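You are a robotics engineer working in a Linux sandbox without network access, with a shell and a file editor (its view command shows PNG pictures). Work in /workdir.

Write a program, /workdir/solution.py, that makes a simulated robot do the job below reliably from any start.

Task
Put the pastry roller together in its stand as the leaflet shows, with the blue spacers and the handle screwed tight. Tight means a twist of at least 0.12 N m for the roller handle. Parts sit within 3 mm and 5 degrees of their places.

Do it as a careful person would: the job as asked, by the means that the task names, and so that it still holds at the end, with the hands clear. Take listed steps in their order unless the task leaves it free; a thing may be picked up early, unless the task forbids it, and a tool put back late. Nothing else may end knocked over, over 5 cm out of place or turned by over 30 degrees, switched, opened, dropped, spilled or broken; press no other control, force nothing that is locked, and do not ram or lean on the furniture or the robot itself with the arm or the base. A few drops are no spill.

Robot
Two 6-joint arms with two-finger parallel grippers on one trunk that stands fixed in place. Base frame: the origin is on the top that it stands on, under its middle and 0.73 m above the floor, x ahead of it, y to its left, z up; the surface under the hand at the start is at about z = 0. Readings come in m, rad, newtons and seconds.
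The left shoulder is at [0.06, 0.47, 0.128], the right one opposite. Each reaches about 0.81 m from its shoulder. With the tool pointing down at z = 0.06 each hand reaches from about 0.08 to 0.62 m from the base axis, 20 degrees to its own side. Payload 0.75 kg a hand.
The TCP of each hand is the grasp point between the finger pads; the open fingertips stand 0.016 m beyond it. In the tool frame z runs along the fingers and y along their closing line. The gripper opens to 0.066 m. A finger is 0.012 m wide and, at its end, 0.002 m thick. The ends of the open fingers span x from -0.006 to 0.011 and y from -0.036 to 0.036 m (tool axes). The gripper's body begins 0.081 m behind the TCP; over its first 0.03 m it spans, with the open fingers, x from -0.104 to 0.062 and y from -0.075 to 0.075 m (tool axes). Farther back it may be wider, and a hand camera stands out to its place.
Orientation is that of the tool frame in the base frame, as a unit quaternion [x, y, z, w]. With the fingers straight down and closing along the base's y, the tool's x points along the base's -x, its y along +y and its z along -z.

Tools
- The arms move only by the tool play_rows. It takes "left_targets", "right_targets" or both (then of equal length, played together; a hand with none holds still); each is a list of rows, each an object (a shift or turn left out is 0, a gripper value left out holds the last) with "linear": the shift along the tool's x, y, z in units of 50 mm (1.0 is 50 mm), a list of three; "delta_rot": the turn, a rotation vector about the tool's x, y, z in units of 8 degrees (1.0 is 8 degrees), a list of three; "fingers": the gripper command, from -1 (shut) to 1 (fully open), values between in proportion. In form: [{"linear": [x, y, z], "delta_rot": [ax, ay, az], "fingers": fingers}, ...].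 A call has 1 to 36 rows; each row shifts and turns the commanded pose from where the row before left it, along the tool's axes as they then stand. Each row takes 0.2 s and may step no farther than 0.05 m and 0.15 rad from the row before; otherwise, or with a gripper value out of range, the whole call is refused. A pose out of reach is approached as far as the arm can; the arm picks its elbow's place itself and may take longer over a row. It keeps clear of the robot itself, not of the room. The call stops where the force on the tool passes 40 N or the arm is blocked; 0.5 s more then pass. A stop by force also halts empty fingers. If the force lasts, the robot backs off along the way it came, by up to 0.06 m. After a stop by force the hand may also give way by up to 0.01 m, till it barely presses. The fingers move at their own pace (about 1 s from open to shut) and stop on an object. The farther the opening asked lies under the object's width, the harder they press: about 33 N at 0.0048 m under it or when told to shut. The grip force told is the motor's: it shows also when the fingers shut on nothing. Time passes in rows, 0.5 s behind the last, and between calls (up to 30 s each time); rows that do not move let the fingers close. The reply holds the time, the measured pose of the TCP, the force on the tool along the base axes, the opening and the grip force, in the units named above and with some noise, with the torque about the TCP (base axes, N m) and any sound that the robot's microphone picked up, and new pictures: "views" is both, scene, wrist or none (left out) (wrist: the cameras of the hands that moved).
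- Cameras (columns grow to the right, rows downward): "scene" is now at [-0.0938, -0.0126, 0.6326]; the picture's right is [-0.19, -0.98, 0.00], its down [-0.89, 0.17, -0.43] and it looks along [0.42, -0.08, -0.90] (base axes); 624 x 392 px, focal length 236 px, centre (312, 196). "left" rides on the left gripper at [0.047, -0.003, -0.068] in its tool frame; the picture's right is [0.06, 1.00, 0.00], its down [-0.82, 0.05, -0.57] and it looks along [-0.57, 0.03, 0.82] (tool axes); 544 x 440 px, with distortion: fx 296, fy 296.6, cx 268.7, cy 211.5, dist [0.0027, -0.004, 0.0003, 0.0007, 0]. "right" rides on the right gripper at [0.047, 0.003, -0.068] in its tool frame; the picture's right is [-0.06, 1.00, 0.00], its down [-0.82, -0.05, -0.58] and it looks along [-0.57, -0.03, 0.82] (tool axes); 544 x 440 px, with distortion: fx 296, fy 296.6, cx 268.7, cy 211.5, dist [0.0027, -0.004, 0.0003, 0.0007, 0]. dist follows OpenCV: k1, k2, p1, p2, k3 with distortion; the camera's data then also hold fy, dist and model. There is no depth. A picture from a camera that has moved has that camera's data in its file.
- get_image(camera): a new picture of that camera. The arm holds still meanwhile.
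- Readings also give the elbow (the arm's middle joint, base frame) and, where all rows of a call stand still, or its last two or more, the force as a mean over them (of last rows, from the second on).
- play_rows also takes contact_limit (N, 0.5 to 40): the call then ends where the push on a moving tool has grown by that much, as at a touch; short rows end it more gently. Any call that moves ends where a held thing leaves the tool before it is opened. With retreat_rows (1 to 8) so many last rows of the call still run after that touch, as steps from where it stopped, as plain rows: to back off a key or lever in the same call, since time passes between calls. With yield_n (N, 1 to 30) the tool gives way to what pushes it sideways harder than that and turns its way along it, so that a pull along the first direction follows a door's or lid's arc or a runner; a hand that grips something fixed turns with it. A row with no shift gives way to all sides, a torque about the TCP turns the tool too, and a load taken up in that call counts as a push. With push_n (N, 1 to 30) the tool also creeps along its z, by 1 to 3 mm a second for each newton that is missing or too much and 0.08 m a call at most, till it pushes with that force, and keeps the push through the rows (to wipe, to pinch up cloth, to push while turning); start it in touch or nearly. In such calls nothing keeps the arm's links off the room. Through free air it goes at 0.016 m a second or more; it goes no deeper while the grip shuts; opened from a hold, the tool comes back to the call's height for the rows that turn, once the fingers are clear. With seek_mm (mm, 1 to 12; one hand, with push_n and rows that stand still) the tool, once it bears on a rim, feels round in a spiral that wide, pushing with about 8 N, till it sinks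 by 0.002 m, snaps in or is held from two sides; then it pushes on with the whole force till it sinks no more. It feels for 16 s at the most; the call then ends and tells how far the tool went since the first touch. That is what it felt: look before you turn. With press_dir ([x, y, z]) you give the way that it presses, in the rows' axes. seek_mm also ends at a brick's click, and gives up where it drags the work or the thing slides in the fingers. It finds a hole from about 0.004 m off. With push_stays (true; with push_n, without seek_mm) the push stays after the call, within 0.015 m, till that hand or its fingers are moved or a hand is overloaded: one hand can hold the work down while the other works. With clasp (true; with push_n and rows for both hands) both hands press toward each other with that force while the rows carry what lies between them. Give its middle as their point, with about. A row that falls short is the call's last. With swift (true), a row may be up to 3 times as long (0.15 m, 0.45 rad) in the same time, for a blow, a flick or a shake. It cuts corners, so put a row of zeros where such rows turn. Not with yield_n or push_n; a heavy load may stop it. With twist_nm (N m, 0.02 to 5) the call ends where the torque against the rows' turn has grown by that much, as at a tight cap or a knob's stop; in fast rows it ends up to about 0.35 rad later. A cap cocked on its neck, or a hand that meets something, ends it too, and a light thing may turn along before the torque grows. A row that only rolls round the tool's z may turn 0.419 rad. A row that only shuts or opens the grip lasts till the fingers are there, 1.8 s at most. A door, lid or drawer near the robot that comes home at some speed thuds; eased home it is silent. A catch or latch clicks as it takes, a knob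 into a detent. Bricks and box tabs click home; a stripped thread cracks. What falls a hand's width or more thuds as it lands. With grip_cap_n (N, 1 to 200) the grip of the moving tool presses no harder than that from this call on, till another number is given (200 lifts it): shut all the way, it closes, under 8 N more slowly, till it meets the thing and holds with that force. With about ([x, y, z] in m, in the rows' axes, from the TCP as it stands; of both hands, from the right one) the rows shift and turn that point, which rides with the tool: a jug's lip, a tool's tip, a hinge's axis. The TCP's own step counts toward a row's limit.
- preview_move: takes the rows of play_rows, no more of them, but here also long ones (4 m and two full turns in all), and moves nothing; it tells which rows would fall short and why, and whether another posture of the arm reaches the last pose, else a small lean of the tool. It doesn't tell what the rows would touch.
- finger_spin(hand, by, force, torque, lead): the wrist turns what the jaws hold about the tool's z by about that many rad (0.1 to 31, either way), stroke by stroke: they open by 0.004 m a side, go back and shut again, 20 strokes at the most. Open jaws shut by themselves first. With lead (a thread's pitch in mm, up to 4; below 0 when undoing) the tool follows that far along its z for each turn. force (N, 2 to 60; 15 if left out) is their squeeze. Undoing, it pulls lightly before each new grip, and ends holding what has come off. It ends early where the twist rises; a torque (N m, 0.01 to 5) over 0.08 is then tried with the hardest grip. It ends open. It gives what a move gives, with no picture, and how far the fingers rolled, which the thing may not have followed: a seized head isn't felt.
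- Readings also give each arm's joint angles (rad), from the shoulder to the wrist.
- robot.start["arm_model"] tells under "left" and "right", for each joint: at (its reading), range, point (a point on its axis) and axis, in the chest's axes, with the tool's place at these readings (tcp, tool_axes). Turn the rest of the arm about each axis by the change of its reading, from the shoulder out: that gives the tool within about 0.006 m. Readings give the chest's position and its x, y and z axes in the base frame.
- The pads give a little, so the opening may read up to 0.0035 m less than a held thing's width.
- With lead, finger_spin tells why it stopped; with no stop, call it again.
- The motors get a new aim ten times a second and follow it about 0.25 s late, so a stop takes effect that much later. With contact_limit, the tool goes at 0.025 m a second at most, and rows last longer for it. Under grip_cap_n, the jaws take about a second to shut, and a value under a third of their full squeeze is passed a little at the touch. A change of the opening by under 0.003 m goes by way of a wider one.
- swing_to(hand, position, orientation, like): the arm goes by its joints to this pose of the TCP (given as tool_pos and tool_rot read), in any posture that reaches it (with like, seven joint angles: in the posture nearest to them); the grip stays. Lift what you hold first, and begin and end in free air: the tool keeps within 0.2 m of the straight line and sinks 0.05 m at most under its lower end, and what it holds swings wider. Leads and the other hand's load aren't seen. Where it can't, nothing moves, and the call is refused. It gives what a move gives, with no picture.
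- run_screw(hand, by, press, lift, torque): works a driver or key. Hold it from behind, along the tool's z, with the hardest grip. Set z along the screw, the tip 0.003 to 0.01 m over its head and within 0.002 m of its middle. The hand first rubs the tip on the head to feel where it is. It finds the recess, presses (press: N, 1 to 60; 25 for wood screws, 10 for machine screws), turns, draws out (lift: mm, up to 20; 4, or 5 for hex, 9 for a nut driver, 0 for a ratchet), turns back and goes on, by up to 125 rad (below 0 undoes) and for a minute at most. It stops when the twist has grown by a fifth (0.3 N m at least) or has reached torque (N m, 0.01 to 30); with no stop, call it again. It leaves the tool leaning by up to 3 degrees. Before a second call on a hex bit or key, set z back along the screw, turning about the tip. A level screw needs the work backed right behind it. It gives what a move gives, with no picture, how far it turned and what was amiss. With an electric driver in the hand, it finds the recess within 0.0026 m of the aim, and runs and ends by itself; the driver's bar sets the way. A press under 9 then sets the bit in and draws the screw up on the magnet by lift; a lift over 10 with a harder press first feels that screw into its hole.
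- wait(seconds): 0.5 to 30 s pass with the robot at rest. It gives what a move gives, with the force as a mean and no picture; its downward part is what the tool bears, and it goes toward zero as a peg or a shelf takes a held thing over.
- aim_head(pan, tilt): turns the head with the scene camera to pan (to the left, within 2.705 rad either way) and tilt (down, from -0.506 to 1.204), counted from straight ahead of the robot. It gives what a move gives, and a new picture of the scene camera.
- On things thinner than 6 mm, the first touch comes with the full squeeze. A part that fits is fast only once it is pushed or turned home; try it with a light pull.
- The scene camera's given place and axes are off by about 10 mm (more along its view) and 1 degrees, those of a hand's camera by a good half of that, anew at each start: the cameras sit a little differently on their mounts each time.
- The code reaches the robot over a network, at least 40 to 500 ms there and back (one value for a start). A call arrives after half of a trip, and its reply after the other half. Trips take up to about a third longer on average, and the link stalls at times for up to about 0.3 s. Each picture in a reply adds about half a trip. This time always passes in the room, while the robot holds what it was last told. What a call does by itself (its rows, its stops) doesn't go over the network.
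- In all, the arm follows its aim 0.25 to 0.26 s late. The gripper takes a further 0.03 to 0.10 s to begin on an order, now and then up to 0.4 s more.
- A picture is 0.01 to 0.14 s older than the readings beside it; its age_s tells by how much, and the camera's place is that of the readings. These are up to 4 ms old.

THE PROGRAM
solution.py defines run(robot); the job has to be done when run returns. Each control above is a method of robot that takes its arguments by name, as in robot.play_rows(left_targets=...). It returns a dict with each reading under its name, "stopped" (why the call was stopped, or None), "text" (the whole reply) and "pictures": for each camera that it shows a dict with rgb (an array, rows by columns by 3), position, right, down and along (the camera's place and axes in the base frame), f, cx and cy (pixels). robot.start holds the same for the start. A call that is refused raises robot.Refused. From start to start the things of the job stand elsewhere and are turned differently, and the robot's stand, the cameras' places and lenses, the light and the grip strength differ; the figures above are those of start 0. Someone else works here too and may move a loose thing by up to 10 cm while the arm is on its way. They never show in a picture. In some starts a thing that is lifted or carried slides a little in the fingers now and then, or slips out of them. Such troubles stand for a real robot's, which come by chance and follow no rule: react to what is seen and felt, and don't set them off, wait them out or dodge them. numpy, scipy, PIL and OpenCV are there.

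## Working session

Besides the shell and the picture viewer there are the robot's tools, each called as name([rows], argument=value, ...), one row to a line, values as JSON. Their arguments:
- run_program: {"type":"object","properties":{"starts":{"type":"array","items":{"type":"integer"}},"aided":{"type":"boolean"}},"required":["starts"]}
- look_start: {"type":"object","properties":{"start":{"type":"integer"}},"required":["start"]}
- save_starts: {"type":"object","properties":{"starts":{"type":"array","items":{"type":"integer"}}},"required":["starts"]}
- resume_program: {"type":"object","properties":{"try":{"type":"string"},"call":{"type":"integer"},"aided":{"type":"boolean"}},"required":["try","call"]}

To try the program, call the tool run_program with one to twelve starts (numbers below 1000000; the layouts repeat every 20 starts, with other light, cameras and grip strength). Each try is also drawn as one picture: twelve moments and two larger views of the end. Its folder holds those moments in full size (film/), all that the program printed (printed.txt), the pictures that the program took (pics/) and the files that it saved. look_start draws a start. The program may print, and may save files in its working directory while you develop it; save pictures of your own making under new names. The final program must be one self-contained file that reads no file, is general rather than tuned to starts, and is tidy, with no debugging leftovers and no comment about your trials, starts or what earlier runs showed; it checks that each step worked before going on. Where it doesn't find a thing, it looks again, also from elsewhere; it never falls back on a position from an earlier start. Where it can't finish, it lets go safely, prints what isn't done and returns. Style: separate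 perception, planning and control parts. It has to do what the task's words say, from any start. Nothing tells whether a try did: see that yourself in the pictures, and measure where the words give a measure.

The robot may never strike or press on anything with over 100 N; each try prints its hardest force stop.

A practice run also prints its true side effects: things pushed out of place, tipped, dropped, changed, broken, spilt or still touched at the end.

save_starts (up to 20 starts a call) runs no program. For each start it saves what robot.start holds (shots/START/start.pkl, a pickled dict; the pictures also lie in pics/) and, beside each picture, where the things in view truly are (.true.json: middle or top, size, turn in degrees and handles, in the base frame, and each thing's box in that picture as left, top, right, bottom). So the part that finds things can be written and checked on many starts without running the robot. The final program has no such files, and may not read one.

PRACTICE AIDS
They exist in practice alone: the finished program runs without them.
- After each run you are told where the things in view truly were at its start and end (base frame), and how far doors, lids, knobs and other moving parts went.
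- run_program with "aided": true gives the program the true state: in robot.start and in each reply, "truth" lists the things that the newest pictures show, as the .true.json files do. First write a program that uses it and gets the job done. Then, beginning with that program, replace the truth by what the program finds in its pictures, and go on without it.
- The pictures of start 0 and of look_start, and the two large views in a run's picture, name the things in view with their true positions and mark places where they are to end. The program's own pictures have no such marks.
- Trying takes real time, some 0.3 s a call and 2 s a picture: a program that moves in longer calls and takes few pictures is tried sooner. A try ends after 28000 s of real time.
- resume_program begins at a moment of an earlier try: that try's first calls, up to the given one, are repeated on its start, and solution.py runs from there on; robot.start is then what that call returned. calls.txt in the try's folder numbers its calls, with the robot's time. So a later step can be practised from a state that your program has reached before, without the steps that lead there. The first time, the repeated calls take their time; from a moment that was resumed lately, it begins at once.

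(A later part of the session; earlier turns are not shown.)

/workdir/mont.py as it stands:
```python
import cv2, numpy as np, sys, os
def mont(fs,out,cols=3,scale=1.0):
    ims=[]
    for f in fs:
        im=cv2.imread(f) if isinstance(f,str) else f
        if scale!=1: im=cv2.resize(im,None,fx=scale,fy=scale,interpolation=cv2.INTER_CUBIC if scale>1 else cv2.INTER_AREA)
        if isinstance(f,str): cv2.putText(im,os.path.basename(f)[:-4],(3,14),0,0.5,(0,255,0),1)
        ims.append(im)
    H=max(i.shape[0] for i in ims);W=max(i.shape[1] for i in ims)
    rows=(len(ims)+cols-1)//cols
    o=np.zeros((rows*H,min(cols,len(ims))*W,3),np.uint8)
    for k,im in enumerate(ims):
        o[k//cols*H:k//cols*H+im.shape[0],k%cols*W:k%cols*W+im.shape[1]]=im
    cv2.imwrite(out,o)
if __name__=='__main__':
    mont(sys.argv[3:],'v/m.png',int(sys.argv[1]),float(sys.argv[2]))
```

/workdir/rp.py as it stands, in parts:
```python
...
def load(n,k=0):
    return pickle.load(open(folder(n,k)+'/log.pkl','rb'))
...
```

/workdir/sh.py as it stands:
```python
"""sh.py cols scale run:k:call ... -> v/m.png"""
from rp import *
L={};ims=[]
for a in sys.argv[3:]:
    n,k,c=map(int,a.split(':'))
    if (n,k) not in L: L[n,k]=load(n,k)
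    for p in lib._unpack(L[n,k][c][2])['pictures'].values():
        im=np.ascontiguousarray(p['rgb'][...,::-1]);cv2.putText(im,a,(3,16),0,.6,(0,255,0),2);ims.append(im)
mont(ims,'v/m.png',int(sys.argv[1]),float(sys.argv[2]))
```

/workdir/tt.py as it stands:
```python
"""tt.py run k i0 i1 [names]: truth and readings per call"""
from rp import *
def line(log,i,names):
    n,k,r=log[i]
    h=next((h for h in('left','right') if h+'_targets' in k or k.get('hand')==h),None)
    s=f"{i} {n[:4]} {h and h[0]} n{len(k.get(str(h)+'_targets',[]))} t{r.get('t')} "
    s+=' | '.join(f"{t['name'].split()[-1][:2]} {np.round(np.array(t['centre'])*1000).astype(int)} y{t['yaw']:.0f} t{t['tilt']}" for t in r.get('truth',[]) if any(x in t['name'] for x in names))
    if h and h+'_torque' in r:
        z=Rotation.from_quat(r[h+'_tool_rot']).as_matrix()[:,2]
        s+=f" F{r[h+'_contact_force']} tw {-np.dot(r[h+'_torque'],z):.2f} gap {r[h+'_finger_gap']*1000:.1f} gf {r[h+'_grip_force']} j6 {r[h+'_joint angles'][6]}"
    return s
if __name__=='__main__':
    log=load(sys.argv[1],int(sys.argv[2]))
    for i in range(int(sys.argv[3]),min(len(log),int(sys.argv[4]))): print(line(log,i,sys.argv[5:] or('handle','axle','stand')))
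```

run_program(starts=[43,45,47,48,50,51,52,53,55,59], aided=true)

```text
start 43: the program ran to its end; ended at 848 s after 324 calls; force stops 0; side effects: none; picture: runs/020_start43/film.png
truly, at the start (base frame, m): roller axle middle [0.33, 0.1, 0.103], turned -70.0 degrees; fluted wheel middle [0.428, -0.229, 0.019], turned 83.0 degrees; blue spacer middle [0.239, 0.048, 0.014], turned -79.0 degrees; fluted wheel middle [0.15, -0.33, 0.019], turned 87.0 degrees; blue spacer middle [0.187, 0.246, 0.014], turned -127.0 degrees; fluted wheel middle [0.261, -0.332, 0.019], turned -177.0 degrees; blue spacer middle [0.415, -0.067, 0.014], turned 11.0 degrees; fluted wheel middle [0.359, -0.37, 0.019], turned 55.0 degrees; roller handle middle [0.143, -0.209, 0.041], turned 71.0 degrees; red spacer middle [0.36, 0.195, 0.019], turned -90.0 degrees; red spacer middle [0.27, 0.25, 0.019], turned -90.0 degrees; roller stand middle [0.28, -0.05, 0.034], turned -90.0 degrees; red spacer middle [0.24, 0.133, 0.019], turned -90.0 degrees; roller board middle [0.3, -0.05, 0.02], turned -90.0 degrees; roller leaflet middle [0.57, -0.05, 0.133], turned -90.0 degrees
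truly, at the end (base frame, m): roller axle middle [0.28, -0.05, 0.119], turned -93.0 degrees; fluted wheel middle [0.279, -0.05, 0.099], turned 136.0 degrees; fluted wheel middle [0.28, -0.05, 0.159], turned -96.0 degrees; blue spacer middle [0.28, -0.05, 0.174], turned -63.0 degrees; fluted wheel middle [0.28, -0.05, 0.129], turned 44.0 degrees; fluted wheel middle [0.28, -0.05, 0.189], turned 141.0 degrees; roller handle middle [0.28, -0.05, 0.232], turned -13.0 degrees; red spacer middle [0.27, 0.25, 0.019], turned -90.0 degrees; red spacer middle [0.36, 0.195, 0.019], turned -90.0 degrees; red spacer middle [0.24, 0.133, 0.019], turned -90.0 degrees
The pastry roller is put together, and its handle is tight.
real 1007 cpu 47 mem 228

start 45: the program ran to its end; ended at 1018 s after 463 calls; force stops 0; side effects: none; picture: runs/020_start45/film.png
truly, at the start (base frame, m): roller axle middle [0.38, 0.05, 0.103], turned -70.0 degrees; fluted wheel middle [0.445, -0.034, 0.019], turned 90.0 degrees; blue spacer middle [0.244, 0.239, 0.014], turned -86.0 degrees; fluted wheel middle [0.192, -0.347, 0.019], turned -46.0 degrees; blue spacer middle [0.23, -0.03, 0.014], turned 161.0 degrees; fluted wheel middle [0.467, -0.161, 0.019], turned 103.0 degrees; blue spacer middle [0.206, 0.048, 0.014], turned 179.0 degrees; fluted wheel middle [0.435, -0.413, 0.019], turned -101.0 degrees; roller handle middle [0.379, -0.225, 0.041], turned -6.0 degrees; roller stand middle [0.33, -0.1, 0.034], turned -90.0 degrees; red spacer middle [0.29, 0.083, 0.019], turned -90.0 degrees; red spacer middle [0.32, 0.2, 0.019], turned -90.0 degrees; red spacer middle [0.41, 0.145, 0.019], turned -90.0 degrees; roller board middle [0.35, -0.1, 0.02], turned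 -90.0 degrees; roller leaflet middle [0.62, -0.1, 0.133], turned -90.0 degrees
truly, at the end (base frame, m): roller axle middle [0.33, -0.1, 0.119], turned -95.0 degrees; fluted wheel middle [0.33, -0.1, 0.099], turned 16.0 degrees; blue spacer middle [0.33, -0.1, 0.174], turned -49.0 degrees; fluted wheel middle [0.33, -0.1, 0.159], turned 50.0 degrees; fluted wheel middle [0.33, -0.1, 0.129], turned 52.0 degrees; fluted wheel middle [0.33, -0.1, 0.189], turned -5.0 degrees; roller handle middle [0.33, -0.1, 0.232], turned -96.0 degrees; red spacer middle [0.32, 0.2, 0.019], turned -90.0 degrees; red spacer middle [0.41, 0.145, 0.019], turned -90.0 degrees
Trying again, as the axle could not be taken.
Trying again, as the axle does not go into its place.
The pastry roller is put together, and its handle is tight.
real 1197 cpu 77 mem 228

start 47: the program ran to its end; ended at 791 s after 370 calls; force stops 0; side effects: none; picture: runs/020_start47/film.png
truly, at the start (base frame, m): roller axle middle [0.33, 0.1, 0.103], turned -70.0 degrees; fluted wheel middle [0.268, -0.215, 0.019], turned -100.0 degrees; blue spacer middle [0.157, -0.153, 0.014], turned 76.0 degrees; fluted wheel middle [0.144, -0.322, 0.019], turned 10.0 degrees; blue spacer middle [0.258, 0.177, 0.014], turned -117.0 degrees; fluted wheel middle [0.419, -0.015, 0.019], turned -169.0 degrees; blue spacer middle [0.337, 0.15, 0.014], turned 146.0 degrees; fluted wheel middle [0.369, -0.336, 0.019], turned 154.0 degrees; roller handle middle [0.332, -0.218, 0.041], turned -164.0 degrees; red spacer middle [0.36, 0.195, 0.019], turned -90.0 degrees; red spacer middle [0.24, 0.133, 0.019], turned -90.0 degrees; red spacer middle [0.27, 0.25, 0.019], turned -90.0 degrees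; roller stand middle [0.28, -0.05, 0.034], turned -90.0 degrees; roller board middle [0.3, -0.05, 0.02], turned -90.0 degrees; roller leaflet middle [0.57, -0.05, 0.133], turned -90.0 degrees
truly, at the end (base frame, m): roller axle middle [0.28, -0.05, 0.119], turned -34.0 degrees; fluted wheel middle [0.28, -0.051, 0.129], turned -75.0 degrees; fluted wheel middle [0.28, -0.051, 0.189], turned -144.0 degrees; blue spacer middle [0.28, -0.051, 0.174], turned -53.0 degrees; fluted wheel middle [0.28, -0.051, 0.099], turned 132.0 degrees; fluted wheel middle [0.28, -0.051, 0.159], turned 91.0 degrees; roller handle middle [0.28, -0.05, 0.232], turned 158.0 degrees; red spacer middle [0.27, 0.25, 0.019], turned -90.0 degrees; red spacer middle [0.36, 0.195, 0.019], turned -90.0 degrees; red spacer middle [0.24, 0.133, 0.019], turned -90.0 degrees
The pastry roller is put together, and its handle is tight.
real 1014 cpu 52 mem 222

start 48: the program ran to its end; ended at 746 s after 328 calls; force stops 0; side effects: none; picture: runs/020_start48/film.png
truly, at the start (base frame, m): roller axle middle [0.33, 0.15, 0.103], turned -70.0 degrees; fluted wheel middle [0.131, -0.243, 0.019], turned -118.0 degrees; blue spacer middle [0.428, 0.144, 0.014], turned 40.0 degrees; fluted wheel middle [0.183, -0.142, 0.019], turned -104.0 degrees; blue spacer middle [0.145, 0.01, 0.014], turned 161.0 degrees; fluted wheel middle [0.4, -0.08, 0.019], turned -51.0 degrees; blue spacer middle [0.318, 0.277, 0.014], turned -4.0 degrees; fluted wheel middle [0.333, -0.315, 0.019], turned -27.0 degrees; roller handle middle [0.437, 0.014, 0.041], turned 133.0 degrees; roller stand middle [0.28, 0.0, 0.034], turned -90.0 degrees; roller board middle [0.3, 0.0, 0.02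], turned -90.0 degrees; roller leaflet middle [0.57, 0.0, 0.133], turned -90.0 degrees; red spacer middle [0.36, 0.245, 0.019], turned -90.0 degrees; red spacer middle [0.27, 0.3, 0.019], turned -90.0 degrees; red spacer middle [0.24, 0.183, 0.019], turned -90.0 degrees
truly, at the end (base frame, m): fluted wheel middle [0.281, 0.0, 0.159], turned 106.0 degrees; fluted wheel middle [0.28, 0.0, 0.129], turned 131.0 degrees; fluted wheel middle [0.281, 0.0, 0.099], turned -112.0 degrees; fluted wheel middle [0.281, 0.0, 0.189], turned -110.0 degrees; roller handle middle [0.28, 0.0, 0.232], turned 84.0 degrees; red spacer middle [0.27, 0.3, 0.019], turned -90.0 degrees; red spacer middle [0.36, 0.245, 0.019], turned -90.0 degrees; red spacer middle [0.24, 0.183, 0.019], turned -90.0 degrees; blue tray middle [0.445, -0.83, 0.013], turned -90.0 degrees
The pastry roller is put together, and its handle is tight.
real 912 cpu 53 mem 228

start 50: the program ran to its end; ended at 992 s after 363 calls; force stops 0; side effects: none; picture: runs/020_start50/film.png
truly, at the start (base frame, m): roller axle middle [0.33, 0.2, 0.103], turned -70.0 degrees; fluted wheel middle [0.248, -0.13, 0.019], turned 150.0 degrees; blue spacer middle [0.26, 0.156, 0.014], turned 177.0 degrees; fluted wheel middle [0.391, -0.059, 0.019], turned -75.0 degrees; blue spacer middle [0.124, 0.282, 0.011], turned 120.0 degrees; fluted wheel middle [0.134, -0.158, 0.019], turned 45.0 degrees; blue spacer middle [0.238, 0.29, 0.014], turned 41.0 degrees; fluted wheel middle [0.399, -0.203, 0.019], turned 112.0 degrees; roller handle middle [0.327, -0.272, 0.041], turned -112.0 degrees; red spacer middle [0.27, 0.35, 0.019], turned -90.0 degrees; red spacer middle [0.36, 0.295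, 0.019], turned -90.0 degrees; red spacer middle [0.24, 0.233, 0.019], turned -90.0 degrees; blue tray middle [0.445, -0.78, 0.013], turned -90.0 degrees; roller stand middle [0.28, 0.05, 0.034], turned -90.0 degrees
truly, at the end (base frame, m): roller axle middle [0.28, 0.05, 0.119], turned -30.0 degrees; fluted wheel middle [0.279, 0.05, 0.129], turned 40.0 degrees; fluted wheel middle [0.279, 0.05, 0.099], turned -86.0 degrees; blue spacer middle [0.114, 0.286, 0.005], turned 129.0 degrees; fluted wheel middle [0.279, 0.05, 0.159], turned -67.0 degrees; fluted wheel middle [0.399, -0.203, 0.019], turned 113.0 degrees; roller handle middle [0.327, -0.272, 0.041], turned -112.0 degrees; roller stand middle [0.28, 0.05, 0.034], turned -90.0 degrees; roller board middle [0.3, 0.05, 0.02], turned -90.0 degrees; red spacer middle [0.24, 0.233, 0.019], turned -90.0 degrees; roller leaflet middle [0.57, 0.05, 0.133], turned -90.0 degrees; red spacer middle [0.36, 0.295, 0.019], turned -90.0 degrees; red spacer middle [0.27, 0.35, 0.019], turned -90.0 degrees
Trying again, as the blue spacer is not where it was.
Trying again, as the blue spacer is not where it was.
Trying again, as the blue spacer is not where it was.
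Trying again, as the blue spacer is not where it was.
Trying again, as no blue spacer is within reach.
Trying again, as the fingers did not get the blue spacer.
Trying again, as row 11 steps farther than a row can; nothing moved.
Giving up, as row 10 steps farther than a row can; nothing moved. Not done: mounting the blue spacer, mounting the wheel, mounting the handle, tightening the handle.
Trying again, as row 10 steps farther than a row can; nothing moved.
Trying again, as row 10 steps farther than a row can; nothing moved.
real 977 cpu 95 mem 228

start 51: the program ran to its end; ended at 736 s after 320 calls; force stops 0; side effects: none; picture: runs/020_start51/film.png
truly, at the start (base frame, m): roller axle middle [0.33, 0.1, 0.103], turned -70.0 degrees; fluted wheel middle [0.358, -0.331, 0.019], turned -84.0 degrees; blue spacer middle [0.16, -0.03, 0.014], turned -101.0 degrees; fluted wheel middle [0.227, -0.383, 0.019], turned 89.0 degrees; blue spacer middle [0.144, 0.096, 0.014], turned 158.0 degrees; fluted wheel middle [0.406, 0.102, 0.019], turned -94.0 degrees; blue spacer middle [0.246, 0.188, 0.014], turned -111.0 degrees; fluted wheel middle [0.32, -0.178, 0.019], turned 152.0 degrees; roller handle middle [0.159, -0.196, 0.041], turned 127.0 degrees; red spacer middle [0.36, 0.195, 0.019], turned -90.0 degrees; red spacer middle [0.24, 0.133, 0.019], turned -90.0 degrees; red spacer middle [0.27, 0.25, 0.019], turned -90.0 degrees; roller stand middle [0.28, -0.05, 0.034], turned -90.0 degrees; roller board middle [0.3, -0.05, 0.02], turned -90.0 degrees; roller leaflet middle [0.575, -0.101, 0.133], turned -90.0 degrees
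truly, at the end (base frame, m): roller axle middle [0.28, -0.05, 0.119], turned -35.0 degrees; fluted wheel middle [0.28, -0.05, 0.159], turned -8.0 degrees; fluted wheel middle [0.28, -0.05, 0.189], turned -67.0 degrees; fluted wheel middle [0.28, -0.05, 0.129], turned 152.0 degrees; blue spacer middle [0.28, -0.05, 0.174], turned -76.0 degrees; fluted wheel middle [0.28, -0.05, 0.099], turned 60.0 degrees; roller handle middle [0.28, -0.05, 0.232], turned 35.0 degrees; red spacer middle [0.27, 0.25, 0.019], turned -90.0 degrees; red spacer middle [0.36, 0.195, 0.019], turned -90.0 degrees; red spacer middle [0.24, 0.133, 0.019], turned -90.0 degrees
The pastry roller is put together, and its handle is tight.
real 918 cpu 51 mem 228

start 52: the program ran to its end; ended at 807 s after 335 calls; force stops 0; side effects: none; picture: runs/020_start52/film.png
truly, at the start (base frame, m): roller axle middle [0.33, 0.05, 0.103], turned -70.0 degrees; fluted wheel middle [0.192, -0.215, 0.019], turned -22.0 degrees; blue spacer middle [0.316, 0.097, 0.014], turned 102.0 degrees; fluted wheel middle [0.308, -0.374, 0.019], turned -78.0 degrees; blue spacer middle [0.177, -0.004, 0.014], turned -178.0 degrees; fluted wheel middle [0.395, -0.338, 0.019], turned -127.0 degrees; blue spacer middle [0.183, 0.205, 0.014], turned 2.0 degrees; fluted wheel middle [0.397, -0.13, 0.019], turned -168.0 degrees; roller handle middle [0.259, -0.44, 0.041], turned 123.0 degrees; red spacer middle [0.36, 0.145, 0.019], turned -90.0 degrees; roller stand middle [0.28, -0.1, 0.034], turned -90.0 degrees; roller board middle [0.3, -0.1, 0.02], turned -90.0 degrees; red spacer middle [0.24, 0.083, 0.019], turned -90.0 degrees; red spacer middle [0.27, 0.2, 0.019], turned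 -90.0 degrees; roller leaflet middle [0.576, -0.105, 0.133], turned -90.0 degrees
truly, at the end (base frame, m): roller axle middle [0.28, -0.1, 0.119], turned -94.0 degrees; fluted wheel middle [0.28, -0.099, 0.129], turned -6.0 degrees; fluted wheel middle [0.28, -0.1, 0.189], turned 176.0 degrees; fluted wheel middle [0.28, -0.1, 0.159], turned -51.0 degrees; blue spacer middle [0.28, -0.1, 0.174], turned 57.0 degrees; fluted wheel middle [0.28, -0.1, 0.099], turned 133.0 degrees; roller handle middle [0.28, -0.1, 0.232], turned 45.0 degrees; red spacer middle [0.27, 0.2, 0.019], turned -90.0 degrees; red spacer middle [0.36, 0.145, 0.019], turned -90.0 degrees
The pastry roller is put together, and its handle is tight.
real 980 cpu 51 mem 223

start 53: the program ran to its end; ended at 714 s after 318 calls; force stops 0; side effects: none; picture: runs/020_start53/film.png
truly, at the start (base frame, m): roller axle middle [0.38, 0.15, 0.103], turned -70.0 degrees; fluted wheel middle [0.452, 0.05, 0.019], turned 9.0 degrees; blue spacer middle [0.216, -0.136, 0.014], turned -162.0 degrees; fluted wheel middle [0.467, -0.259, 0.019], turned 45.0 degrees; blue spacer middle [0.192, 0.119, 0.014], turned 149.0 degrees; fluted wheel middle [0.282, -0.271, 0.019], turned -155.0 degrees; blue spacer middle [0.425, 0.285, 0.014], turned 31.0 degrees; fluted wheel middle [0.468, -0.151, 0.019], turned 28.0 degrees; roller handle middle [0.379, -0.326, 0.041], turned -85.0 degrees; red spacer middle [0.29, 0.183, 0.019], turned -90.0 degrees; roller stand middle [0.33, 0.0, 0.034], turned -90.0 degrees; red spacer middle [0.41, 0.245, 0.019], turned -90.0 degrees; red spacer middle [0.32, 0.3, 0.019], turned -90.0 degrees; roller board middle [0.35, 0.0, 0.02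], turned -90.0 degrees; roller leaflet middle [0.625, 0.019, 0.133], turned -90.0 degrees
truly, at the end (base frame, m): roller axle middle [0.33, 0.0, 0.119], turned -35.0 degrees; fluted wheel middle [0.33, 0.0, 0.099], turned -17.0 degrees; fluted wheel middle [0.33, 0.0, 0.189], turned 103.0 degrees; fluted wheel middle [0.33, 0.0, 0.159], turned -118.0 degrees; fluted wheel middle [0.33, 0.0, 0.129], turned 57.0 degrees; roller handle middle [0.33, 0.0, 0.232], turned -93.0 degrees; red spacer middle [0.32, 0.3, 0.019], turned -90.0 degrees; red spacer middle [0.41, 0.245, 0.019], turned -90.0 degrees; red spacer middle [0.29, 0.183, 0.019], turned -90.0 degrees
The pastry roller is put together, and its handle is tight.
real 896 cpu 47 mem 228

start 55: the program ran to its end; ended at 817 s after 200 calls; force stops 0; side effects: none; picture: runs/020_start55/film.png
truly, at the start (base frame, m): roller axle middle [0.33, 0.15, 0.103], turned -70.0 degrees; fluted wheel middle [0.413, -0.003, 0.019], turned 17.0 degrees; blue spacer middle [0.181, -0.038, 0.014], turned 113.0 degrees; fluted wheel middle [0.169, -0.282, 0.019], turned -55.0 degrees; blue spacer middle [0.174, 0.091, 0.014], turned 18.0 degrees; fluted wheel middle [0.273, -0.134, 0.019], turned 165.0 degrees; blue spacer middle [0.368, 0.299, 0.014], turned -177.0 degrees; fluted wheel middle [0.177, -0.134, 0.019], turned -93.0 degrees; roller handle middle [0.408, -0.276, 0.041], turned 73.0 degrees; red spacer middle [0.36, 0.245, 0.019], turned -90.0 degrees; roller stand middle [0.28, 0.0, 0.034], turned -90.0 degrees; roller board middle [0.3, 0.0, 0.02], turned -90.0 degrees; red spacer middle [0.27, 0.3, 0.019], turned -90.0 degrees; roller leaflet middle [0.57, 0.0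, 0.133], turned -90.0 degrees; red spacer middle [0.24, 0.183, 0.019], turned -90.0 degrees
truly, at the end (base frame, m): roller axle middle [0.296, 0.156, 0.023], turned -25.0 degrees; fluted wheel middle [0.413, -0.003, 0.019], turned 17.0 degrees; blue spacer middle [0.181, -0.038, 0.014], turned 113.0 degrees; fluted wheel middle [0.169, -0.282, 0.019], turned -55.0 degrees; blue spacer middle [0.174, 0.091, 0.014], turned 18.0 degrees; fluted wheel middle [0.258, -0.225, 0.019], turned 164.0 degrees; blue spacer middle [0.368, 0.299, 0.014], turned -177.0 degrees; fluted wheel middle [0.177, -0.134, 0.019], turned -93.0 degrees; roller handle middle [0.408, -0.276, 0.041], turned 73.0 degrees; red spacer middle [0.27, 0.3, 0.019], turned -90.0 degrees; red spacer middle [0.363, 0.253, 0.019], turned -99.0 degrees; red spacer middle [0.24, 0.183, 0.019], turned -90.0 degrees; blue tray middle [0.445, -0.83, 0.013], turned -90.0 degrees
Trying again, as the axle sits badly in the fingers.
Trying again, as the axle is not where it was.
Trying again, as no axle is in sight.
Trying again, as no axle is in sight.
Trying again, as no axle is in sight.
Trying again, as no axle is in sight.
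Trying again, as no axle is in sight.
Giving up, as no axle is in sight. Not done: mounting the axle, mounting the wheel, mounting the blue spacer, mounting the wheel, mounting the blue spacer, mounting the wheel, mounting the blue spacer, mounting the wheel, mounting the handle, tightening the handle.
real 808 cpu 240 mem 222

start 59: the program ran to its end; ended at 873 s after 325 calls; force stops 0; side effects: none; picture: runs/020_start59/film.png
truly, at the start (base frame, m): roller axle middle [0.33, 0.1, 0.103], turned -70.0 degrees; fluted wheel middle [0.193, -0.212, 0.019], turned 81.0 degrees; blue spacer middle [0.32, -0.177, 0.014], turned -40.0 degrees; fluted wheel middle [0.191, -0.358, 0.019], turned 50.0 degrees; blue spacer middle [0.428, 0.07, 0.014], turned -88.0 degrees; fluted wheel middle [0.156, -0.095, 0.019], turned 159.0 degrees; blue spacer middle [0.41, 0.15, 0.014], turned -26.0 degrees; fluted wheel middle [0.333, -0.342, 0.019], turned 13.0 degrees; roller handle middle [0.096, -0.199, 0.013], turned -4.0 degrees; red spacer middle [0.36, 0.195, 0.019], turned -90.0 degrees; red spacer middle [0.24, 0.133, 0.019], turned -90.0 degrees; red spacer middle [0.27, 0.25, 0.019], turned -90.0 degrees; roller stand middle [0.28, -0.05, 0.034], turned -90.0 degrees; roller board middle [0.3, -0.05, 0.02], turned -90.0 degrees; roller leaflet middle [0.574, -0.049, 0.133], turned -91.0 degrees
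truly, at the end (base frame, m): roller axle middle [0.28, -0.05, 0.119], turned -35.0 degrees; fluted wheel middle [0.28, -0.05, 0.129], turned 100.0 degrees; fluted wheel middle [0.28, -0.051, 0.189], turned -104.0 degrees; fluted wheel middle [0.28, -0.05, 0.099], turned 47.0 degrees; blue spacer middle [0.28, -0.051, 0.174], turned -163.0 degrees; fluted wheel middle [0.28, -0.051, 0.159], turned 89.0 degrees; roller handle middle [0.28, -0.05, 0.232], turned 66.0 degrees; red spacer middle [0.27, 0.25, 0.019], turned -90.0 degrees; red spacer middle [0.36, 0.195, 0.019], turned -90.0 degrees; red spacer middle [0.24, 0.133, 0.019], turned -90.0 degrees
The pastry roller is put together, and its handle is tight.
real 994 cpu 49 mem 228
```

```bash
cd /workdir; grep -v "stock\| find " runs/020_start55/dbg.txt | head -40 | cut -c1-200; grep " find axle" runs/020_start55/dbg.txt | sed -n 7,30p | cut -c1-160
```

```text
[26] calibrated 1.00 0.91 [ 0.64 -0.05 -0.29  0.15 -0.07 -0.12] [ -1.08   6.2    0.9   -1.67  -2.94   0.57  10.6    4.41  -2.18 -61.31   1.41 -12.42   0.76   5.6   -7.31  -2.26  -5.01   1.98   7.4    
[49] calibrated 1.00 0.91 [ 0.75  0.25 -0.87 -0.19 -0.01 -0.04] [ -5.25   0.11  -1.44   0.42   7.02  -0.21  -3.93  -6.4    0.39  27.11  -1.54 -26.36   1.37 -26.29   1.12  -3.47   1.83   3.01  -0.98  -
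[49] CHECKPOINT survey 0 real 202 t 161
[49] fetch axle left True [326.37 150.88 103.43] 3.34 tilt -27.00 28.00 [-0.81  0.05  2.02 -0.2   0.68  0.69]
[52] again axle 0.65 [-0.74  1.03  0.02  0.67  0.37 -8.  ]
[52] other 0.96 [ -2.78   1.92   0.09   0.13   2.91 -70.03]
[52] fetch axle left True [327.49 151.18 103.46] 1.94 tilt -27.00 28.00 [-0.81  0.05  2.02 -0.21  0.68  0.61]
[54] again axle 0.99 [ 0.15 -0.27  0.23 -0.33 -0.2   0.  ]
[56] again axle 0.99 [ 0.14 -0.6  -0.44  0.08  0.21  1.  ]
[58] settle 2 [-0.33  0.96 -0.51]
[59] gap 6.90 32.8
[61] load 0.37 (4, 8, 12) [-2.86  0.68  2.    3.43 -2.07  6.44] gap 7.10
[63] load 0.37 (4, 8, 12) [ 3.77  0.44 -2.77  3.9  15.95  8.01] gap 6.80
[63] stand 0.77 [-0.2   0.05  0.    0.    0.    0.2 ]
[65] load 0.31 (4, 8, 12) [ 5.2  -0.2   0.91  0.23 20.34 -0.18] gap 6.80
[65] SETBACK the axle sits badly in the fingers
[78] stand 0.95 [-0.27  0.08  0.    0.    0.    0.24]
[78] in place axle 0.14 [ 1.45  0.29 -0.58  0.27  0.28  9.67] 0.00
[78] in place axle 0.19 [ 1.76 -2.24 -0.43  0.02  0.06 -6.13] 0.00
[78] in place axle 0.24 [ 5.3  -0.42  1.02 -0.61 -0.52 -7.27] 0.09
[78] fetch axle left True [337.15 153.63 103.36] 3.69 tilt -27.00 28.00 [-1.12  0.2   1.85  0.66  1.03 -1.54]
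[80] again axle 0.16 [-2.77 12.17  0.2  -0.86 -0.27 -8.  ]
[80] SETBACK the axle is not where it was
[100] SETBACK no axle is in sight
[120] SETBACK no axle is in sight
[140] SETBACK no axle is in sight
[160] SETBACK no axle is in sight
[179] SETBACK no axle is in sight
[199] SETBACK no axle is in sight
[200] CHECKPOINT clear_hands 0 real 808 t 817
[52]  find axle [332. 148.] 0.84 [0.79 0.8  0.77 0.27 0.29 0.24] 1
[52]  find axle [ 458. -476.] 0.61 [0.29 0.3  0.31 0.39 0.41 0.56] 1
[71]  find axle [ 406. -272.] 0.62 [0.11 0.11 0.07 0.65 0.53 0.42 0.85 0.82 0.85 0.78 0.68 0.51] 1
[71]  find axle [314. 214.] 0.54 [0.41 0.42 0.4  0.47 0.43 0.4  0.35 0.31 0.24 0.41 0.51 0.48] 1
[71]  find axle [344. 158.] 0.41 [0.5  0.46 0.52 0.35 0.28 0.33 0.62 0.65 0.56 0.43 0.46 0.52] 1
[80]  find axle [314. 220.] 0.55 [0.12 0.07 0.11 0.24 0.19 0.22] 1
[80]  find axle [338. 150.] 0.47 [0.14 0.12 0.13 0.26 0.26 0.16] 1
[82]  find axle [ 404. -272.] 0.60 [0.11 0.15 0.09 0.51 0.37 0.42 0.76 0.76 0.82 0.68 0.52 0.59] 1
[82]  find axle [316. 220.] 0.56 [0.47 0.41 0.44 0.48 0.43 0.51 0.37 0.29 0.51 0.47 0.45 0.36] 1
[82]  find axle [342. 158.] 0.39 [0.42 0.53 0.53 0.39 0.29 0.33 0.63 0.62 0.65 0.55 0.44 0.47] 1
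[100]  find axle [ 404. -272.] 0.60 [0.2  0.2  0.22 0.36 0.35 0.29 0.75 0.74 0.74 0.54 0.49 0.54] 2
[100]  find axle [316. 220.] 0.56 [0.2  0.18 0.18 0.44 0.37 0.36 0.18 0.18 0.14 0.62 0.62 0.24] 5
[100]  find axle [342. 158.] 0.39 [0.25 0.24 0.25 0.24 0.2  0.28 0.29 0.3  0.29 0.33 0.24 0.32] 5
[100]  find axle [446. 190.] 0.21 [0.15 0.14 0.15 0.29 0.31 0.23] 2
[100]  find axle [ 186. -252.] 0.14 [0.16 0.15 0.14 0.14 0.17 0.11] 5
[100]  find axle [332. 126.] 0.77 [0.25 0.25 0.25 0.19 0.14 0.2 ] 5
[100]  find axle [322. 238.] 0.61 [0.22 0.19 0.21 0.39 0.34 0.23] 3
[100]  find axle [320. 218.] 0.44 [0.25 0.25 0.26 0.44 0.34 0.32] 5
[100]  find axle [338. 162.] 0.30 [0.2  0.21 0.19 0.27 0.27 0.24] 5
[100]  find axle [324. 218.] 0.47 [0.22 0.2  0.2  0.45 0.34 0.35] 5
[100]  find axle [322. 150.] 0.33 [0.26 0.28 0.31 0.26 0.28 0.26] 5
[100]  find axle [350.  -2.] 0.14 [0.09 0.12 0.09 0.2  0.13 0.15] 5
[100]  find axle [ 428. -258.] 0.13 [0.24 0.23 0.24 0.29 0.15 0.2 ] 3
[100]  find axle [326. 234.] 0.34 [0.2  0.23 0.18 0.41 0.33 0.22] 5
```

```bash
cd /workdir && grep -v "stock\| find " runs/020_start45/dbg.txt | sed -n '1,/CHECKPOINT add_part 1/p' | grep -v "settle\|stand 0" | cut -c1-150 | head -90
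```

```text
[26] calibrated 1.00 0.98 [ 0.88  0.12 -0.55  0.17 -0.15  0.2 ] [ -9.01   5.96   0.25   3.88  11.03  -0.46  -8.52 -11.87   5.53   0.68 -30.25  31.48  
[49] calibrated 1.00 0.97 [ 0.51 -0.05  0.07 -0.15 -0.22  0.13] [ -3.75   3.55  -0.7    3.02   0.18  -0.34  -6.18   2.7  -19.03  10.29  14.38 -11.42  
[49] CHECKPOINT survey 0 real 206 t 166
[49] fetch axle right True [377.36  52.39 103.82] 0.12 tilt -27.00 28.00 [ 0.96  0.64  1.12  0.22  0.96 -0.53]
[51] again axle 0.92 [  2.19   0.86  -0.17   0.87  -1.13 -19.  ]
[51] fetch axle right True [377.62  52.33 103.63] 1.51 tilt -27.00 28.00 [ 0.96  0.61  1.17  0.2   0.89 -0.45]
[53] again axle 0.89 [-0.34 -0.52  0.03 -0.54  0.46 -2.  ]
[55] again axle 0.95 [-1.32 -1.41  0.11 -0.95  1.23 18.  ]
[56] fetch axle right True [377.97  53.47 103.75] 0.76 tilt -27.00 28.00 [ 0.97  0.64  1.1   0.18  0.97 -0.45]
[58] again axle 0.90 [  1.19   0.7   -0.22   0.69  -0.92 -18.  ]
[58] fetch axle right True [377.78  52.99 103.52] 0.40 tilt -27.00 28.00 [ 0.97  0.62  1.15  0.17  0.92 -0.39]
[60] again axle 0.90 [-2.48 -2.55  0.25 -1.35  1.9  17.  ]
[60] fetch axle right True [377.98  53.2  103.69] 1.93 tilt -27.00 28.00 [ 0.97  0.65  1.08  0.16  1.   -0.41]
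[62] again axle 0.85 [ -0.57  -0.33   0.02  -0.46   0.42 -17.  ]
[62] fetch axle right True [377.9   53.58 103.7 ] 2.53 tilt -27.00 28.00 [ 0.98  0.66  1.07  0.14  1.   -0.36]
[64] again axle 0.91 [-0.45  0.06 -0.03 -0.07  0.36 18.  ]
[64] fetch axle right True [377.88  53.88 103.66] 2.87 tilt -27.00 28.00 [ 0.97  0.67  1.05  0.16  1.03 -0.43]
[66] again axle 0.90 [  1.27   0.55   0.     0.58  -0.96 -17.  ]
[66] fetch axle right True [377.7   53.44 103.67] 1.75 tilt -27.00 28.00 [ 0.98  0.65  1.09  0.16  0.99 -0.39]
[68] again axle 0.88 [-0.88 -0.95  0.02 -0.56  0.79 16.  ]
[68] SETBACK the axle could not be taken
[70] fetch axle right True [376.69  52.19 103.32] 3.77 tilt -27.00 28.00 [ 0.99  0.6   1.19  0.12  0.87 -0.41]
[72] again axle 0.54 [-0.62  0.71 -0.16  0.05  1.08 25.  ]
[72] other 0.85 [-0.2   5.18  0.35  3.67 -0.02 24.96]
[72] fetch axle right True [377.79  52.79 103.56] 1.16 tilt -27.00 28.00 [ 0.98  0.61  1.18  0.14  0.88 -0.32]
[74] again axle 0.88 [-4.14  0.97  0.11  1.26  2.7  20.  ]
[74] fetch axle right True [378.12  53.36 103.55] 1.82 tilt -27.00 28.00 [ 1.02  0.63  1.12  0.01  0.95 -0.05]
[76] again axle 0.91 [ 0.3   0.22  0.07  0.24 -0.25  1.  ]
[78] again axle 0.95 [ 1.3  -0.94  0.09 -0.84 -0.77  0.  ]
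[82] gap 7.10 28.6
[84] load 0.83 (0, 0, 0) [ 0.47  0.07 -1.87 -0.17 -2.72 -1.53] gap 7.10
[86] load 0.88 (0, 0, 0) [-0.59  0.06  1.   -1.13  0.55 -2.06] gap 7.10
[88] load 0.89 (0, 0, 0) [ 0.41 -0.07 -0.59  1.02 -0.39  1.88] gap 7.10
[91] down 3.00 [ 0.76 -0.91 -0.91 -0.17 -0.05  0.09] [2.2 1.7 7.8]
[92] down 8.00 [ 2.16 -3.84 -1.17 -0.84 -0.37  0.01] [ 4.5  4.2 12.4]
[93] load 0.86 (0, 0, 0) [ 0.28  0.11  0.4  -0.92  4.18  0.52] gap 7.10
[96] load 0.76 (0, 0, 0) [ 0.45 -0.07 -1.43  1.   -1.05  1.  ] gap 7.10
[98] load 0.83 (0, 0, 0) [-0.09  0.23  0.3  -1.56  0.92 -2.21] gap 7.10
[100] load 0.90 (0, 0, 0) [-0.22 -0.15  0.65  0.5   0.01  1.04] gap 7.10
[107] down 3.00 [ 2.17 -2.39  0.17 -0.33 -0.53  0.2 ] [4.1 4.5 9.8]
[108] down 8.00 [ 3.16 -4.21  0.09 -0.88 -0.64 -0.06] [ 1.9  3.1 12.6]
[109] load 0.88 (0, 0, 0) [1.52 0.04 0.61 0.63 2.39 1.84] gap 7.10
[112] load 0.79 (0, 0, 0) [ 0.03 -0.04 -0.85  0.52 -0.91 -0.17] gap 7.10
[114] load 0.74 (0, 0, 0) [ 0.07  0.1  -0.19 -0.94  0.28 -1.64] gap 7.10
[116] load 0.87 (0, 0, 0) [-0.13  0.12  0.56 -0.61  1.58 -0.47] gap 7.10
[121] down 3.00 [-0.88  0.03  0.21 -0.14  0.29 -0.05] [-1.7 -2.9  6.9]
[122] down 8.00 [ 0.82 -2.25 -0.7  -0.67 -0.27 -0.31] [-0.5 -1.3 10.6]
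[123] load 0.90 (0, 0, 0) [ 0.41 -0.02  0.16 -0.05  3.06  0.21] gap 7.10
[126] load 0.81 (0, 0, 0) [-0.11 -0.23 -0.13  1.47 -1.42  1.71] gap 7.10
[128] load 0.79 (0, 0, 0) [ 0.43  0.13 -0.92 -0.43  0.18 -0.85] gap 7.10
[130] load 0.82 (0, 0, 0) [ 0.07 -0.03  0.12  0.52 -0.57  0.47] gap 7.10
[135] down 3.00 [ 2.53 -1.61 -0.52 -0.48 -0.55 -0.1 ] [2.3 1.7 7.8]
[136] down 8.00 [ 4.22 -3.69 -0.67 -1.04 -0.9  -0.01] [ 0.7  1.9 12.5]
[137] load 0.82 (0, 0, 0) [ 0.51  0.07 -0.31 -0.38  2.7   0.17] gap 7.10
[140] load 0.73 (0, 0, 0) [-0.09 -0.14  0.23  0.31  0.32  0.19] gap 7.10
[142] load 0.83 (0, 0, 0) [ 0.02  0.12 -0.14 -0.57  0.06 -0.74] gap 7.10
[144] load 0.88 (0, 0, 0) [-0.03 -0.06  0.16  0.03  0.2  -0.07] gap 7.10
[146] down 3.00 [ 0.53 -2.14 -0.41 -0.49 -0.12  0.23] [2.  2.1 8.2]
[147] down 8.00 [ 1.56 -3.21 -0.37 -0.77 -0.49 -0.04] [ 0.2  0.4 10.8]
[148] load 0.78 (0, 0, 0) [ 0.07 -0.02  0.95 -1.99  3.32 -1.11] gap 7.10
[151] load 0.79 (0, 0, 0) [ 0.19 -0.17  0.39  3.61 -2.23  2.75] gap 7.10
[153] load 0.85 (0, 0, 0) [ 0.08  0.24 -0.24 -1.26  0.76 -1.24] gap 7.10
[155] load 0.67 (0, -3, 12) [ 0.06 -0.07  0.24  0.35  0.93  0.36] gap 7.10
[159] down 3.00 [ 1.29  0.61 -1.1  -0.04 -0.2   0.06] [-0.2  2.6  8.2]
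[160] down 8.00 [ 3.62 -0.53 -1.62 -0.4  -0.75  0.49] [-0.1  4.5 12.8]
[161] down 16.00 [ 6.85 -3.45 -1.96 -0.77 -1.73  0.67] [-1.6  1.2 16.5]
[162] load 0.66 (4, 3, 12) [ 2.69 -0.12  2.72  0.13  7.31 -1.14] gap 7.10
[163] SETBACK the axle does not go into its place
[194] in place axle 0.09 [ 2.26 -3.48 -0.2   0.04  0.16 -8.  ] 0.49
[194] in place axle 0.17 [  4.23   1.31   0.11  -0.05   0.03 -20.  ] 0.00
[194] in place axle 0.10 [-5.11 -2.28  0.62 -0.17 -0.11 14.45] 0.00
[194] fetch axle right True [377.89  53.19 103.42] 0.06 tilt -27.00 28.00 [ 1.02  0.61  1.16  0.    0.89 -0.03]
[196] again axle 0.91 [ 1.05  1.59  0.05  0.6  -0.33 -2.  ]
[198] again axle 0.93 [-1.09 -2.22  0.38 -1.63  0.95  1.  ]
[201] gap 7.10 29.4
[203] load 0.77 (0, 0, 0) [ 0.81  0.01 -1.12 -0.95 -1.45 -1.92] gap 7.10
[205] load 0.81 (0, 0, 0) [ 0.44  0.02 -1.08 -0.1  -0.3  -0.52] gap 7.10
[207] load 0.94 (0, 0, 0) [-0.59 -0.18  1.63  0.45  2.01  1.03] gap 7.10
[210] down 3.00 [-0.4   0.6  -2.12  0.25  0.18 -0.14] [1.8 1.1 5.6]
[211] down 8.00 [ 0.21 -0.03 -7.74 -0.11 -0.08  0.17] [1.5 0.5 4.4]
[212] down 16.00 [  0.17   0.1  -15.84  -0.21  -0.14   0.22] [1.3 0.8 3.9]
[213] down 30.00 [  0.01  -0.22 -29.71  -0.11   0.16  -0.06] [1.4 3.4 5. ]
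[214] down 38.00 [  1.23   0.58 -33.35   0.24  -0.19  -0.26] [1.2 1.6 9.4]
[217] in place axle 0.86 [ -0.25  -0.77  -0.74  -1.18   0.73 -12.1 ] 0.00
[217] CHECKPOINT add_part 1 real 583 t 524
```

```bash
cd /workdir && python3 tt.py 20 55 56 72 axle | cut -c1-140; python3 sh.py 4 0.7 20:55:56 20:55:61 20:55:63 20:55:65 20:55:80 20:45:53 20:45:55 20:45:88
```

```text
56 play l n1 t184.5 ax [330 150 103] y-70 t0 F[-5.3, 5.6, 0.6] tw -0.07 gap 28.3 gf 0.1 j6 -0.62
57 play l n6 t186.5 ax [330 150 103] y-70 t0 F[0.9, -0.8, 4.4] tw 0.07 gap 28.3 gf 0.2 j6 -0.586
58 play l n6 t188.3 ax [330 150 103] y-70 t0 F[0.4, -0.4, 3.2] tw 0.00 gap 28.3 gf 0.2 j6 -0.593
59 play l n1 t189.5 ax [330 150 103] y-70 t0 F[-2.5, 1.4, 3.3] tw 0.02 gap 6.9 gf 32.8 j6 -0.593
60 play l n8 t191.6 ax [329 151 123] y-78 t0 F[1.3, -1.2, -10.5] tw 0.02 gap 7.1 gf 33.2 j6 -0.543
61 play l n1 t192.4 ax [329 150 123] y-78 t0 F[1.3, -1.4, -8.4] tw -0.02 gap 7.1 gf 33.3 j6 -0.543
62 play l n7 t195.4 ax [318  59 141] y-101 t18 F[-7.7, 12.0, -5.3] tw -0.04 gap 6.8 gf 33.1 j6 -0.632
63 play l n1 t196.2 ax [318  58 141] y-101 t18 F[-7.4, 10.8, -5.0] tw -0.03 gap 6.8 gf 33.0 j6 -0.632
64 play l n8 t199.2 ax [280   2 142] y-91 t23 F[8.7, -11.6, -0.8] tw 0.02 gap 6.8 gf 32.8 j6 -0.422
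65 play l n1 t200.0 ax [280   2 142] y-91 t23 F[7.4, -10.8, -0.3] tw 0.03 gap 6.8 gf 33.4 j6 -0.421
66 play l n12 t204.0 ax [334 156 126] y-121 t22 F[1.8, -0.5, 4.6] tw -0.06 gap 6.8 gf 32.7 j6 -1.66
67 play l n11 t206.8 ax [333 154  85] y-126 t44 F[1.9, -2.0, 8.7] tw -0.06 gap 6.8 gf 33.4 j6 -1.785
68 play l n1 t207.7 ax [291 157  23] y-24 t92 F[-0.9, 0.1, 3.9] tw -0.02 gap 20.3 gf 0.0 j6 -1.787
69 play l n9 t210.1 ax [296 156  23] y-25 t89 F[-0.4, -1.4, -8.3] tw 0.01 gap 20.3 gf 0.0 j6 -1.717
70 play l n20 t214.7 ax [296 156  23] y-25 t89 F[3.7, -0.2, -3.7] tw -0.04 gap 20.3 gf 0.1 j6 -0.108
71 aim_ None n0 t215.8 ax [296 156  23] y-25 t89
```

View /workdir/v/m.png

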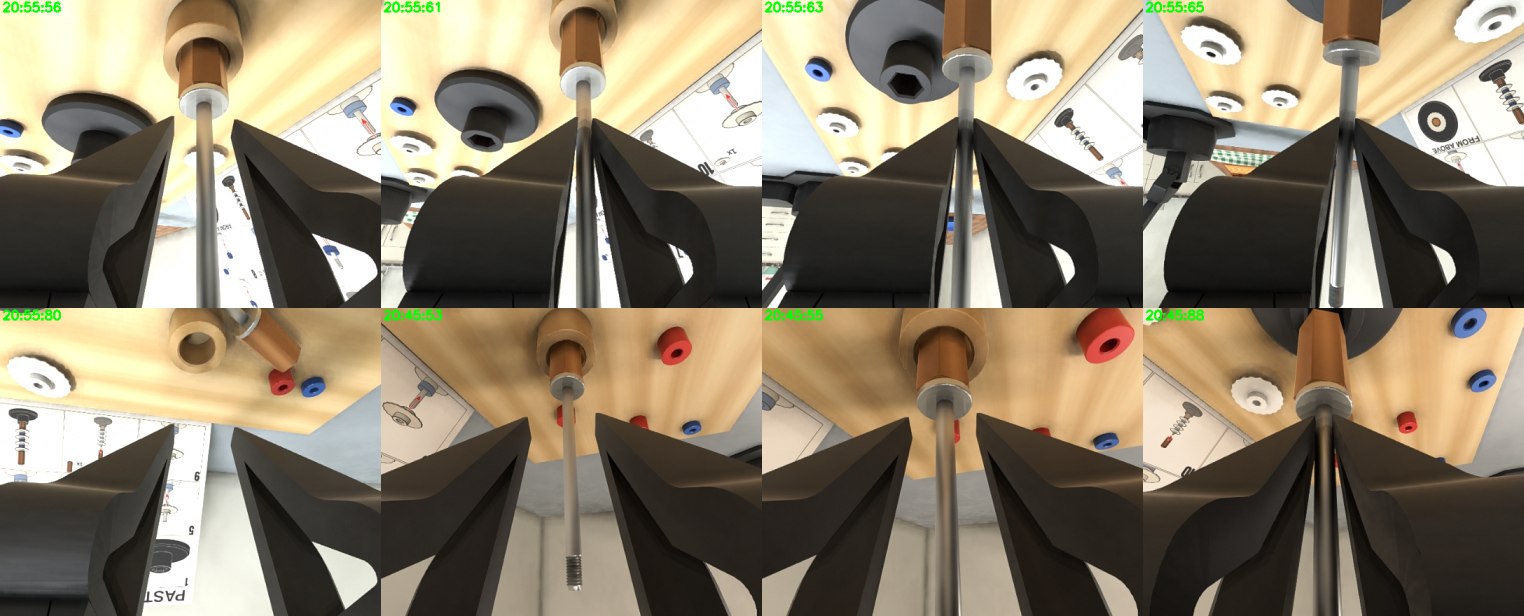

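```bash
cd /workdir && for r in "88 93" "106 109" "120 123" "134 137" "145 148" "158 162" "209 215"; do python3 tt.py 20 45 $r axle stand | cut -c1-100; done; python3 -c "
from rp import *
l=load(20,45);print([t for t in l[90][2]['truth'] if 'axle' in t['name']])"; for d in runs/018* runs/019* runs/020*; do echo -n "$d: "; sed -n '1,/CHECKPOINT add_part 1/p' $d/dbg.txt 2>/dev/null| grep -c "down 3.00"; done | paste - - - -
```

```text
88 play r n1 t245.2 ax [332 -99 165] y-63 t1 | st [ 330 -100   34] y-90 t0 F[-3.3, -4.0, -0.4] tw 0.
89 play r n6 t247.1 ax [330 -99 157] y-61 t0 | st [ 330 -100   34] y-90 t0 F[-0.5, -1.2, 1.0] tw 0.0
90 play r n6 t248.9 ax [ 329 -100  154] y-61 t0 | st [ 330 -100   34] y-90 t0 F[3.1, 1.1, 2.6] tw -0
91 play r n6 t250.7 ax [330 -99 151] y-61 t1 | st [ 330 -100   34] y-90 t0 F[2.2, 1.7, 7.8] tw 0.05 
92 play r n6 t252.6 ax [332 -97 151] y-61 t3 | st [ 330 -100   34] y-90 t0 F[4.5, 4.2, 12.4] tw 0.06
106 play r n6 t276.0 ax [ 330 -100  153] y-61 t1 | st [ 330 -100   34] y-90 t0 F[-3.9, -4.6, -0.8] t
107 play r n6 t277.9 ax [331 -98 151] y-61 t2 | st [ 330 -100   34] y-90 t0 F[4.1, 4.5, 9.8] tw 0.05
108 play r n7 t279.9 ax [331 -97 151] y-61 t3 | st [ 330 -100   34] y-90 t0 F[1.9, 3.1, 12.6] tw -0.
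120 play r n6 t299.5 ax [329 -98 154] y-53 t1 | st [ 330 -100   34] y-90 t0 F[0.1, -0.9, 1.6] tw -0.
121 play r n6 t301.4 ax [329 -98 151] y-54 t1 | st [ 330 -100   34] y-90 t0 F[-1.7, -2.9, 6.9] tw 0.
122 play r n7 t303.4 ax [330 -97 151] y-53 t2 | st [ 330 -100   34] y-90 t0 F[-0.5, -1.3, 10.6] tw 0
134 play r n6 t323.2 ax [ 333 -101  154] y-68 t2 | st [ 330 -100   34] y-90 t0 F[-0.5, -2.7, 1.5] tw
135 play r n6 t325.1 ax [332 -97 151] y-68 t2 | st [ 330 -100   34] y-90 t0 F[2.3, 1.7, 7.8] tw -0.0
136 play r n7 t327.1 ax [333 -96 150] y-68 t3 | st [ 330 -100   34] y-90 t0 F[0.7, 1.9, 12.5] tw -0.
145 play r n6 t341.4 ax [329 -99 154] y-61 t2 | st [ 330 -100   34] y-90 t0 F[1.9, 1.4, 3.5] tw 0.12
146 play r n6 t343.2 ax [330 -98 151] y-61 t1 | st [ 330 -100   34] y-90 t0 F[2.0, 2.1, 8.2] tw 0.08
147 play r n7 t345.2 ax [331 -97 151] y-61 t2 | st [ 330 -100   34] y-90 t0 F[0.2, 0.4, 10.8] tw 0.0
158 play r n6 t364.8 ax [ 332 -100  157] y-120 t0 | st [ 330 -100   34] y-90 t0 F[0.7, 0.5, 2.5] tw 
159 play r n7 t366.8 ax [331 -99 151] y-120 t1 | st [ 330 -100   34] y-90 t0 F[-0.2, 2.6, 8.2] tw -0
160 play r n6 t368.6 ax [333 -98 151] y-119 t2 | st [ 330 -100   34] y-90 t0 F[-0.1, 4.5, 12.8] tw 0
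161 play r n8 t370.8 ax [336 -98 150] y-119 t5 | st [ 330 -100   34] y-90 t0 F[-1.6, 1.2, 16.5] tw 0
209 play r n6 t509.7 ax [ 331 -101  157] y-89 t1 | st [ 330 -100   34] y-90 t0 F[2.7, 0.7, 3.8] tw 0
210 play r n7 t511.7 ax [ 330 -100  150] y-88 t1 | st [ 330 -100   34] y-90 t0 F[1.8, 1.1, 5.6] tw 0
211 play r n6 t513.5 ax [ 330 -100  145] y-88 t1 | st [ 330 -100   34] y-90 t0 F[1.5, 0.5, 4.4] tw 0
212 play r n6 t515.3 ax [ 329 -100  137] y-88 t0 | st [ 330 -100   34] y-90 t0 F[1.3, 0.8, 3.9] tw 0
213 play r n7 t517.4 ax [ 330 -100  123] y-88 t0 | st [ 330 -100   34] y-90 t0 F[1.4, 3.4, 5.0] tw 0
214 play r n5 t519.0 ax [ 330 -100  119] y-88 t0 | st [ 330 -100   34] y-90 t0 F[1.2, 1.6, 9.4] tw -
[{'name': 'roller axle', 'centre': [0.329, -0.1, 0.154], 'size': [0.026, 0.028, 0.189], 'yaw': -61.0, 'tilt': 0, 'foot_top_z': [0.06, 0.249]}]
runs/018_start20: 1	runs/018_start21: 1	runs/018_start22: 1	runs/019_start23: 0
runs/019_start24: 1	runs/019_start25: 0	runs/019_start27: 0	runs/019_start28: 0
runs/019_start29: 1	runs/019_start30: 0	runs/019_start31: 0	runs/019_start32: 0
runs/019_start33: 1	runs/019_start34: 1	runs/019_start39: 1	runs/020_start43: 1
runs/020_start45: 7	runs/020_start47: 1	runs/020_start48: 1	runs/020_start50: 1
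runs/020_start51: 1	runs/020_start52: 2	runs/020_start53: 1	runs/020_start55: 0
runs/020_start59: 1			
```

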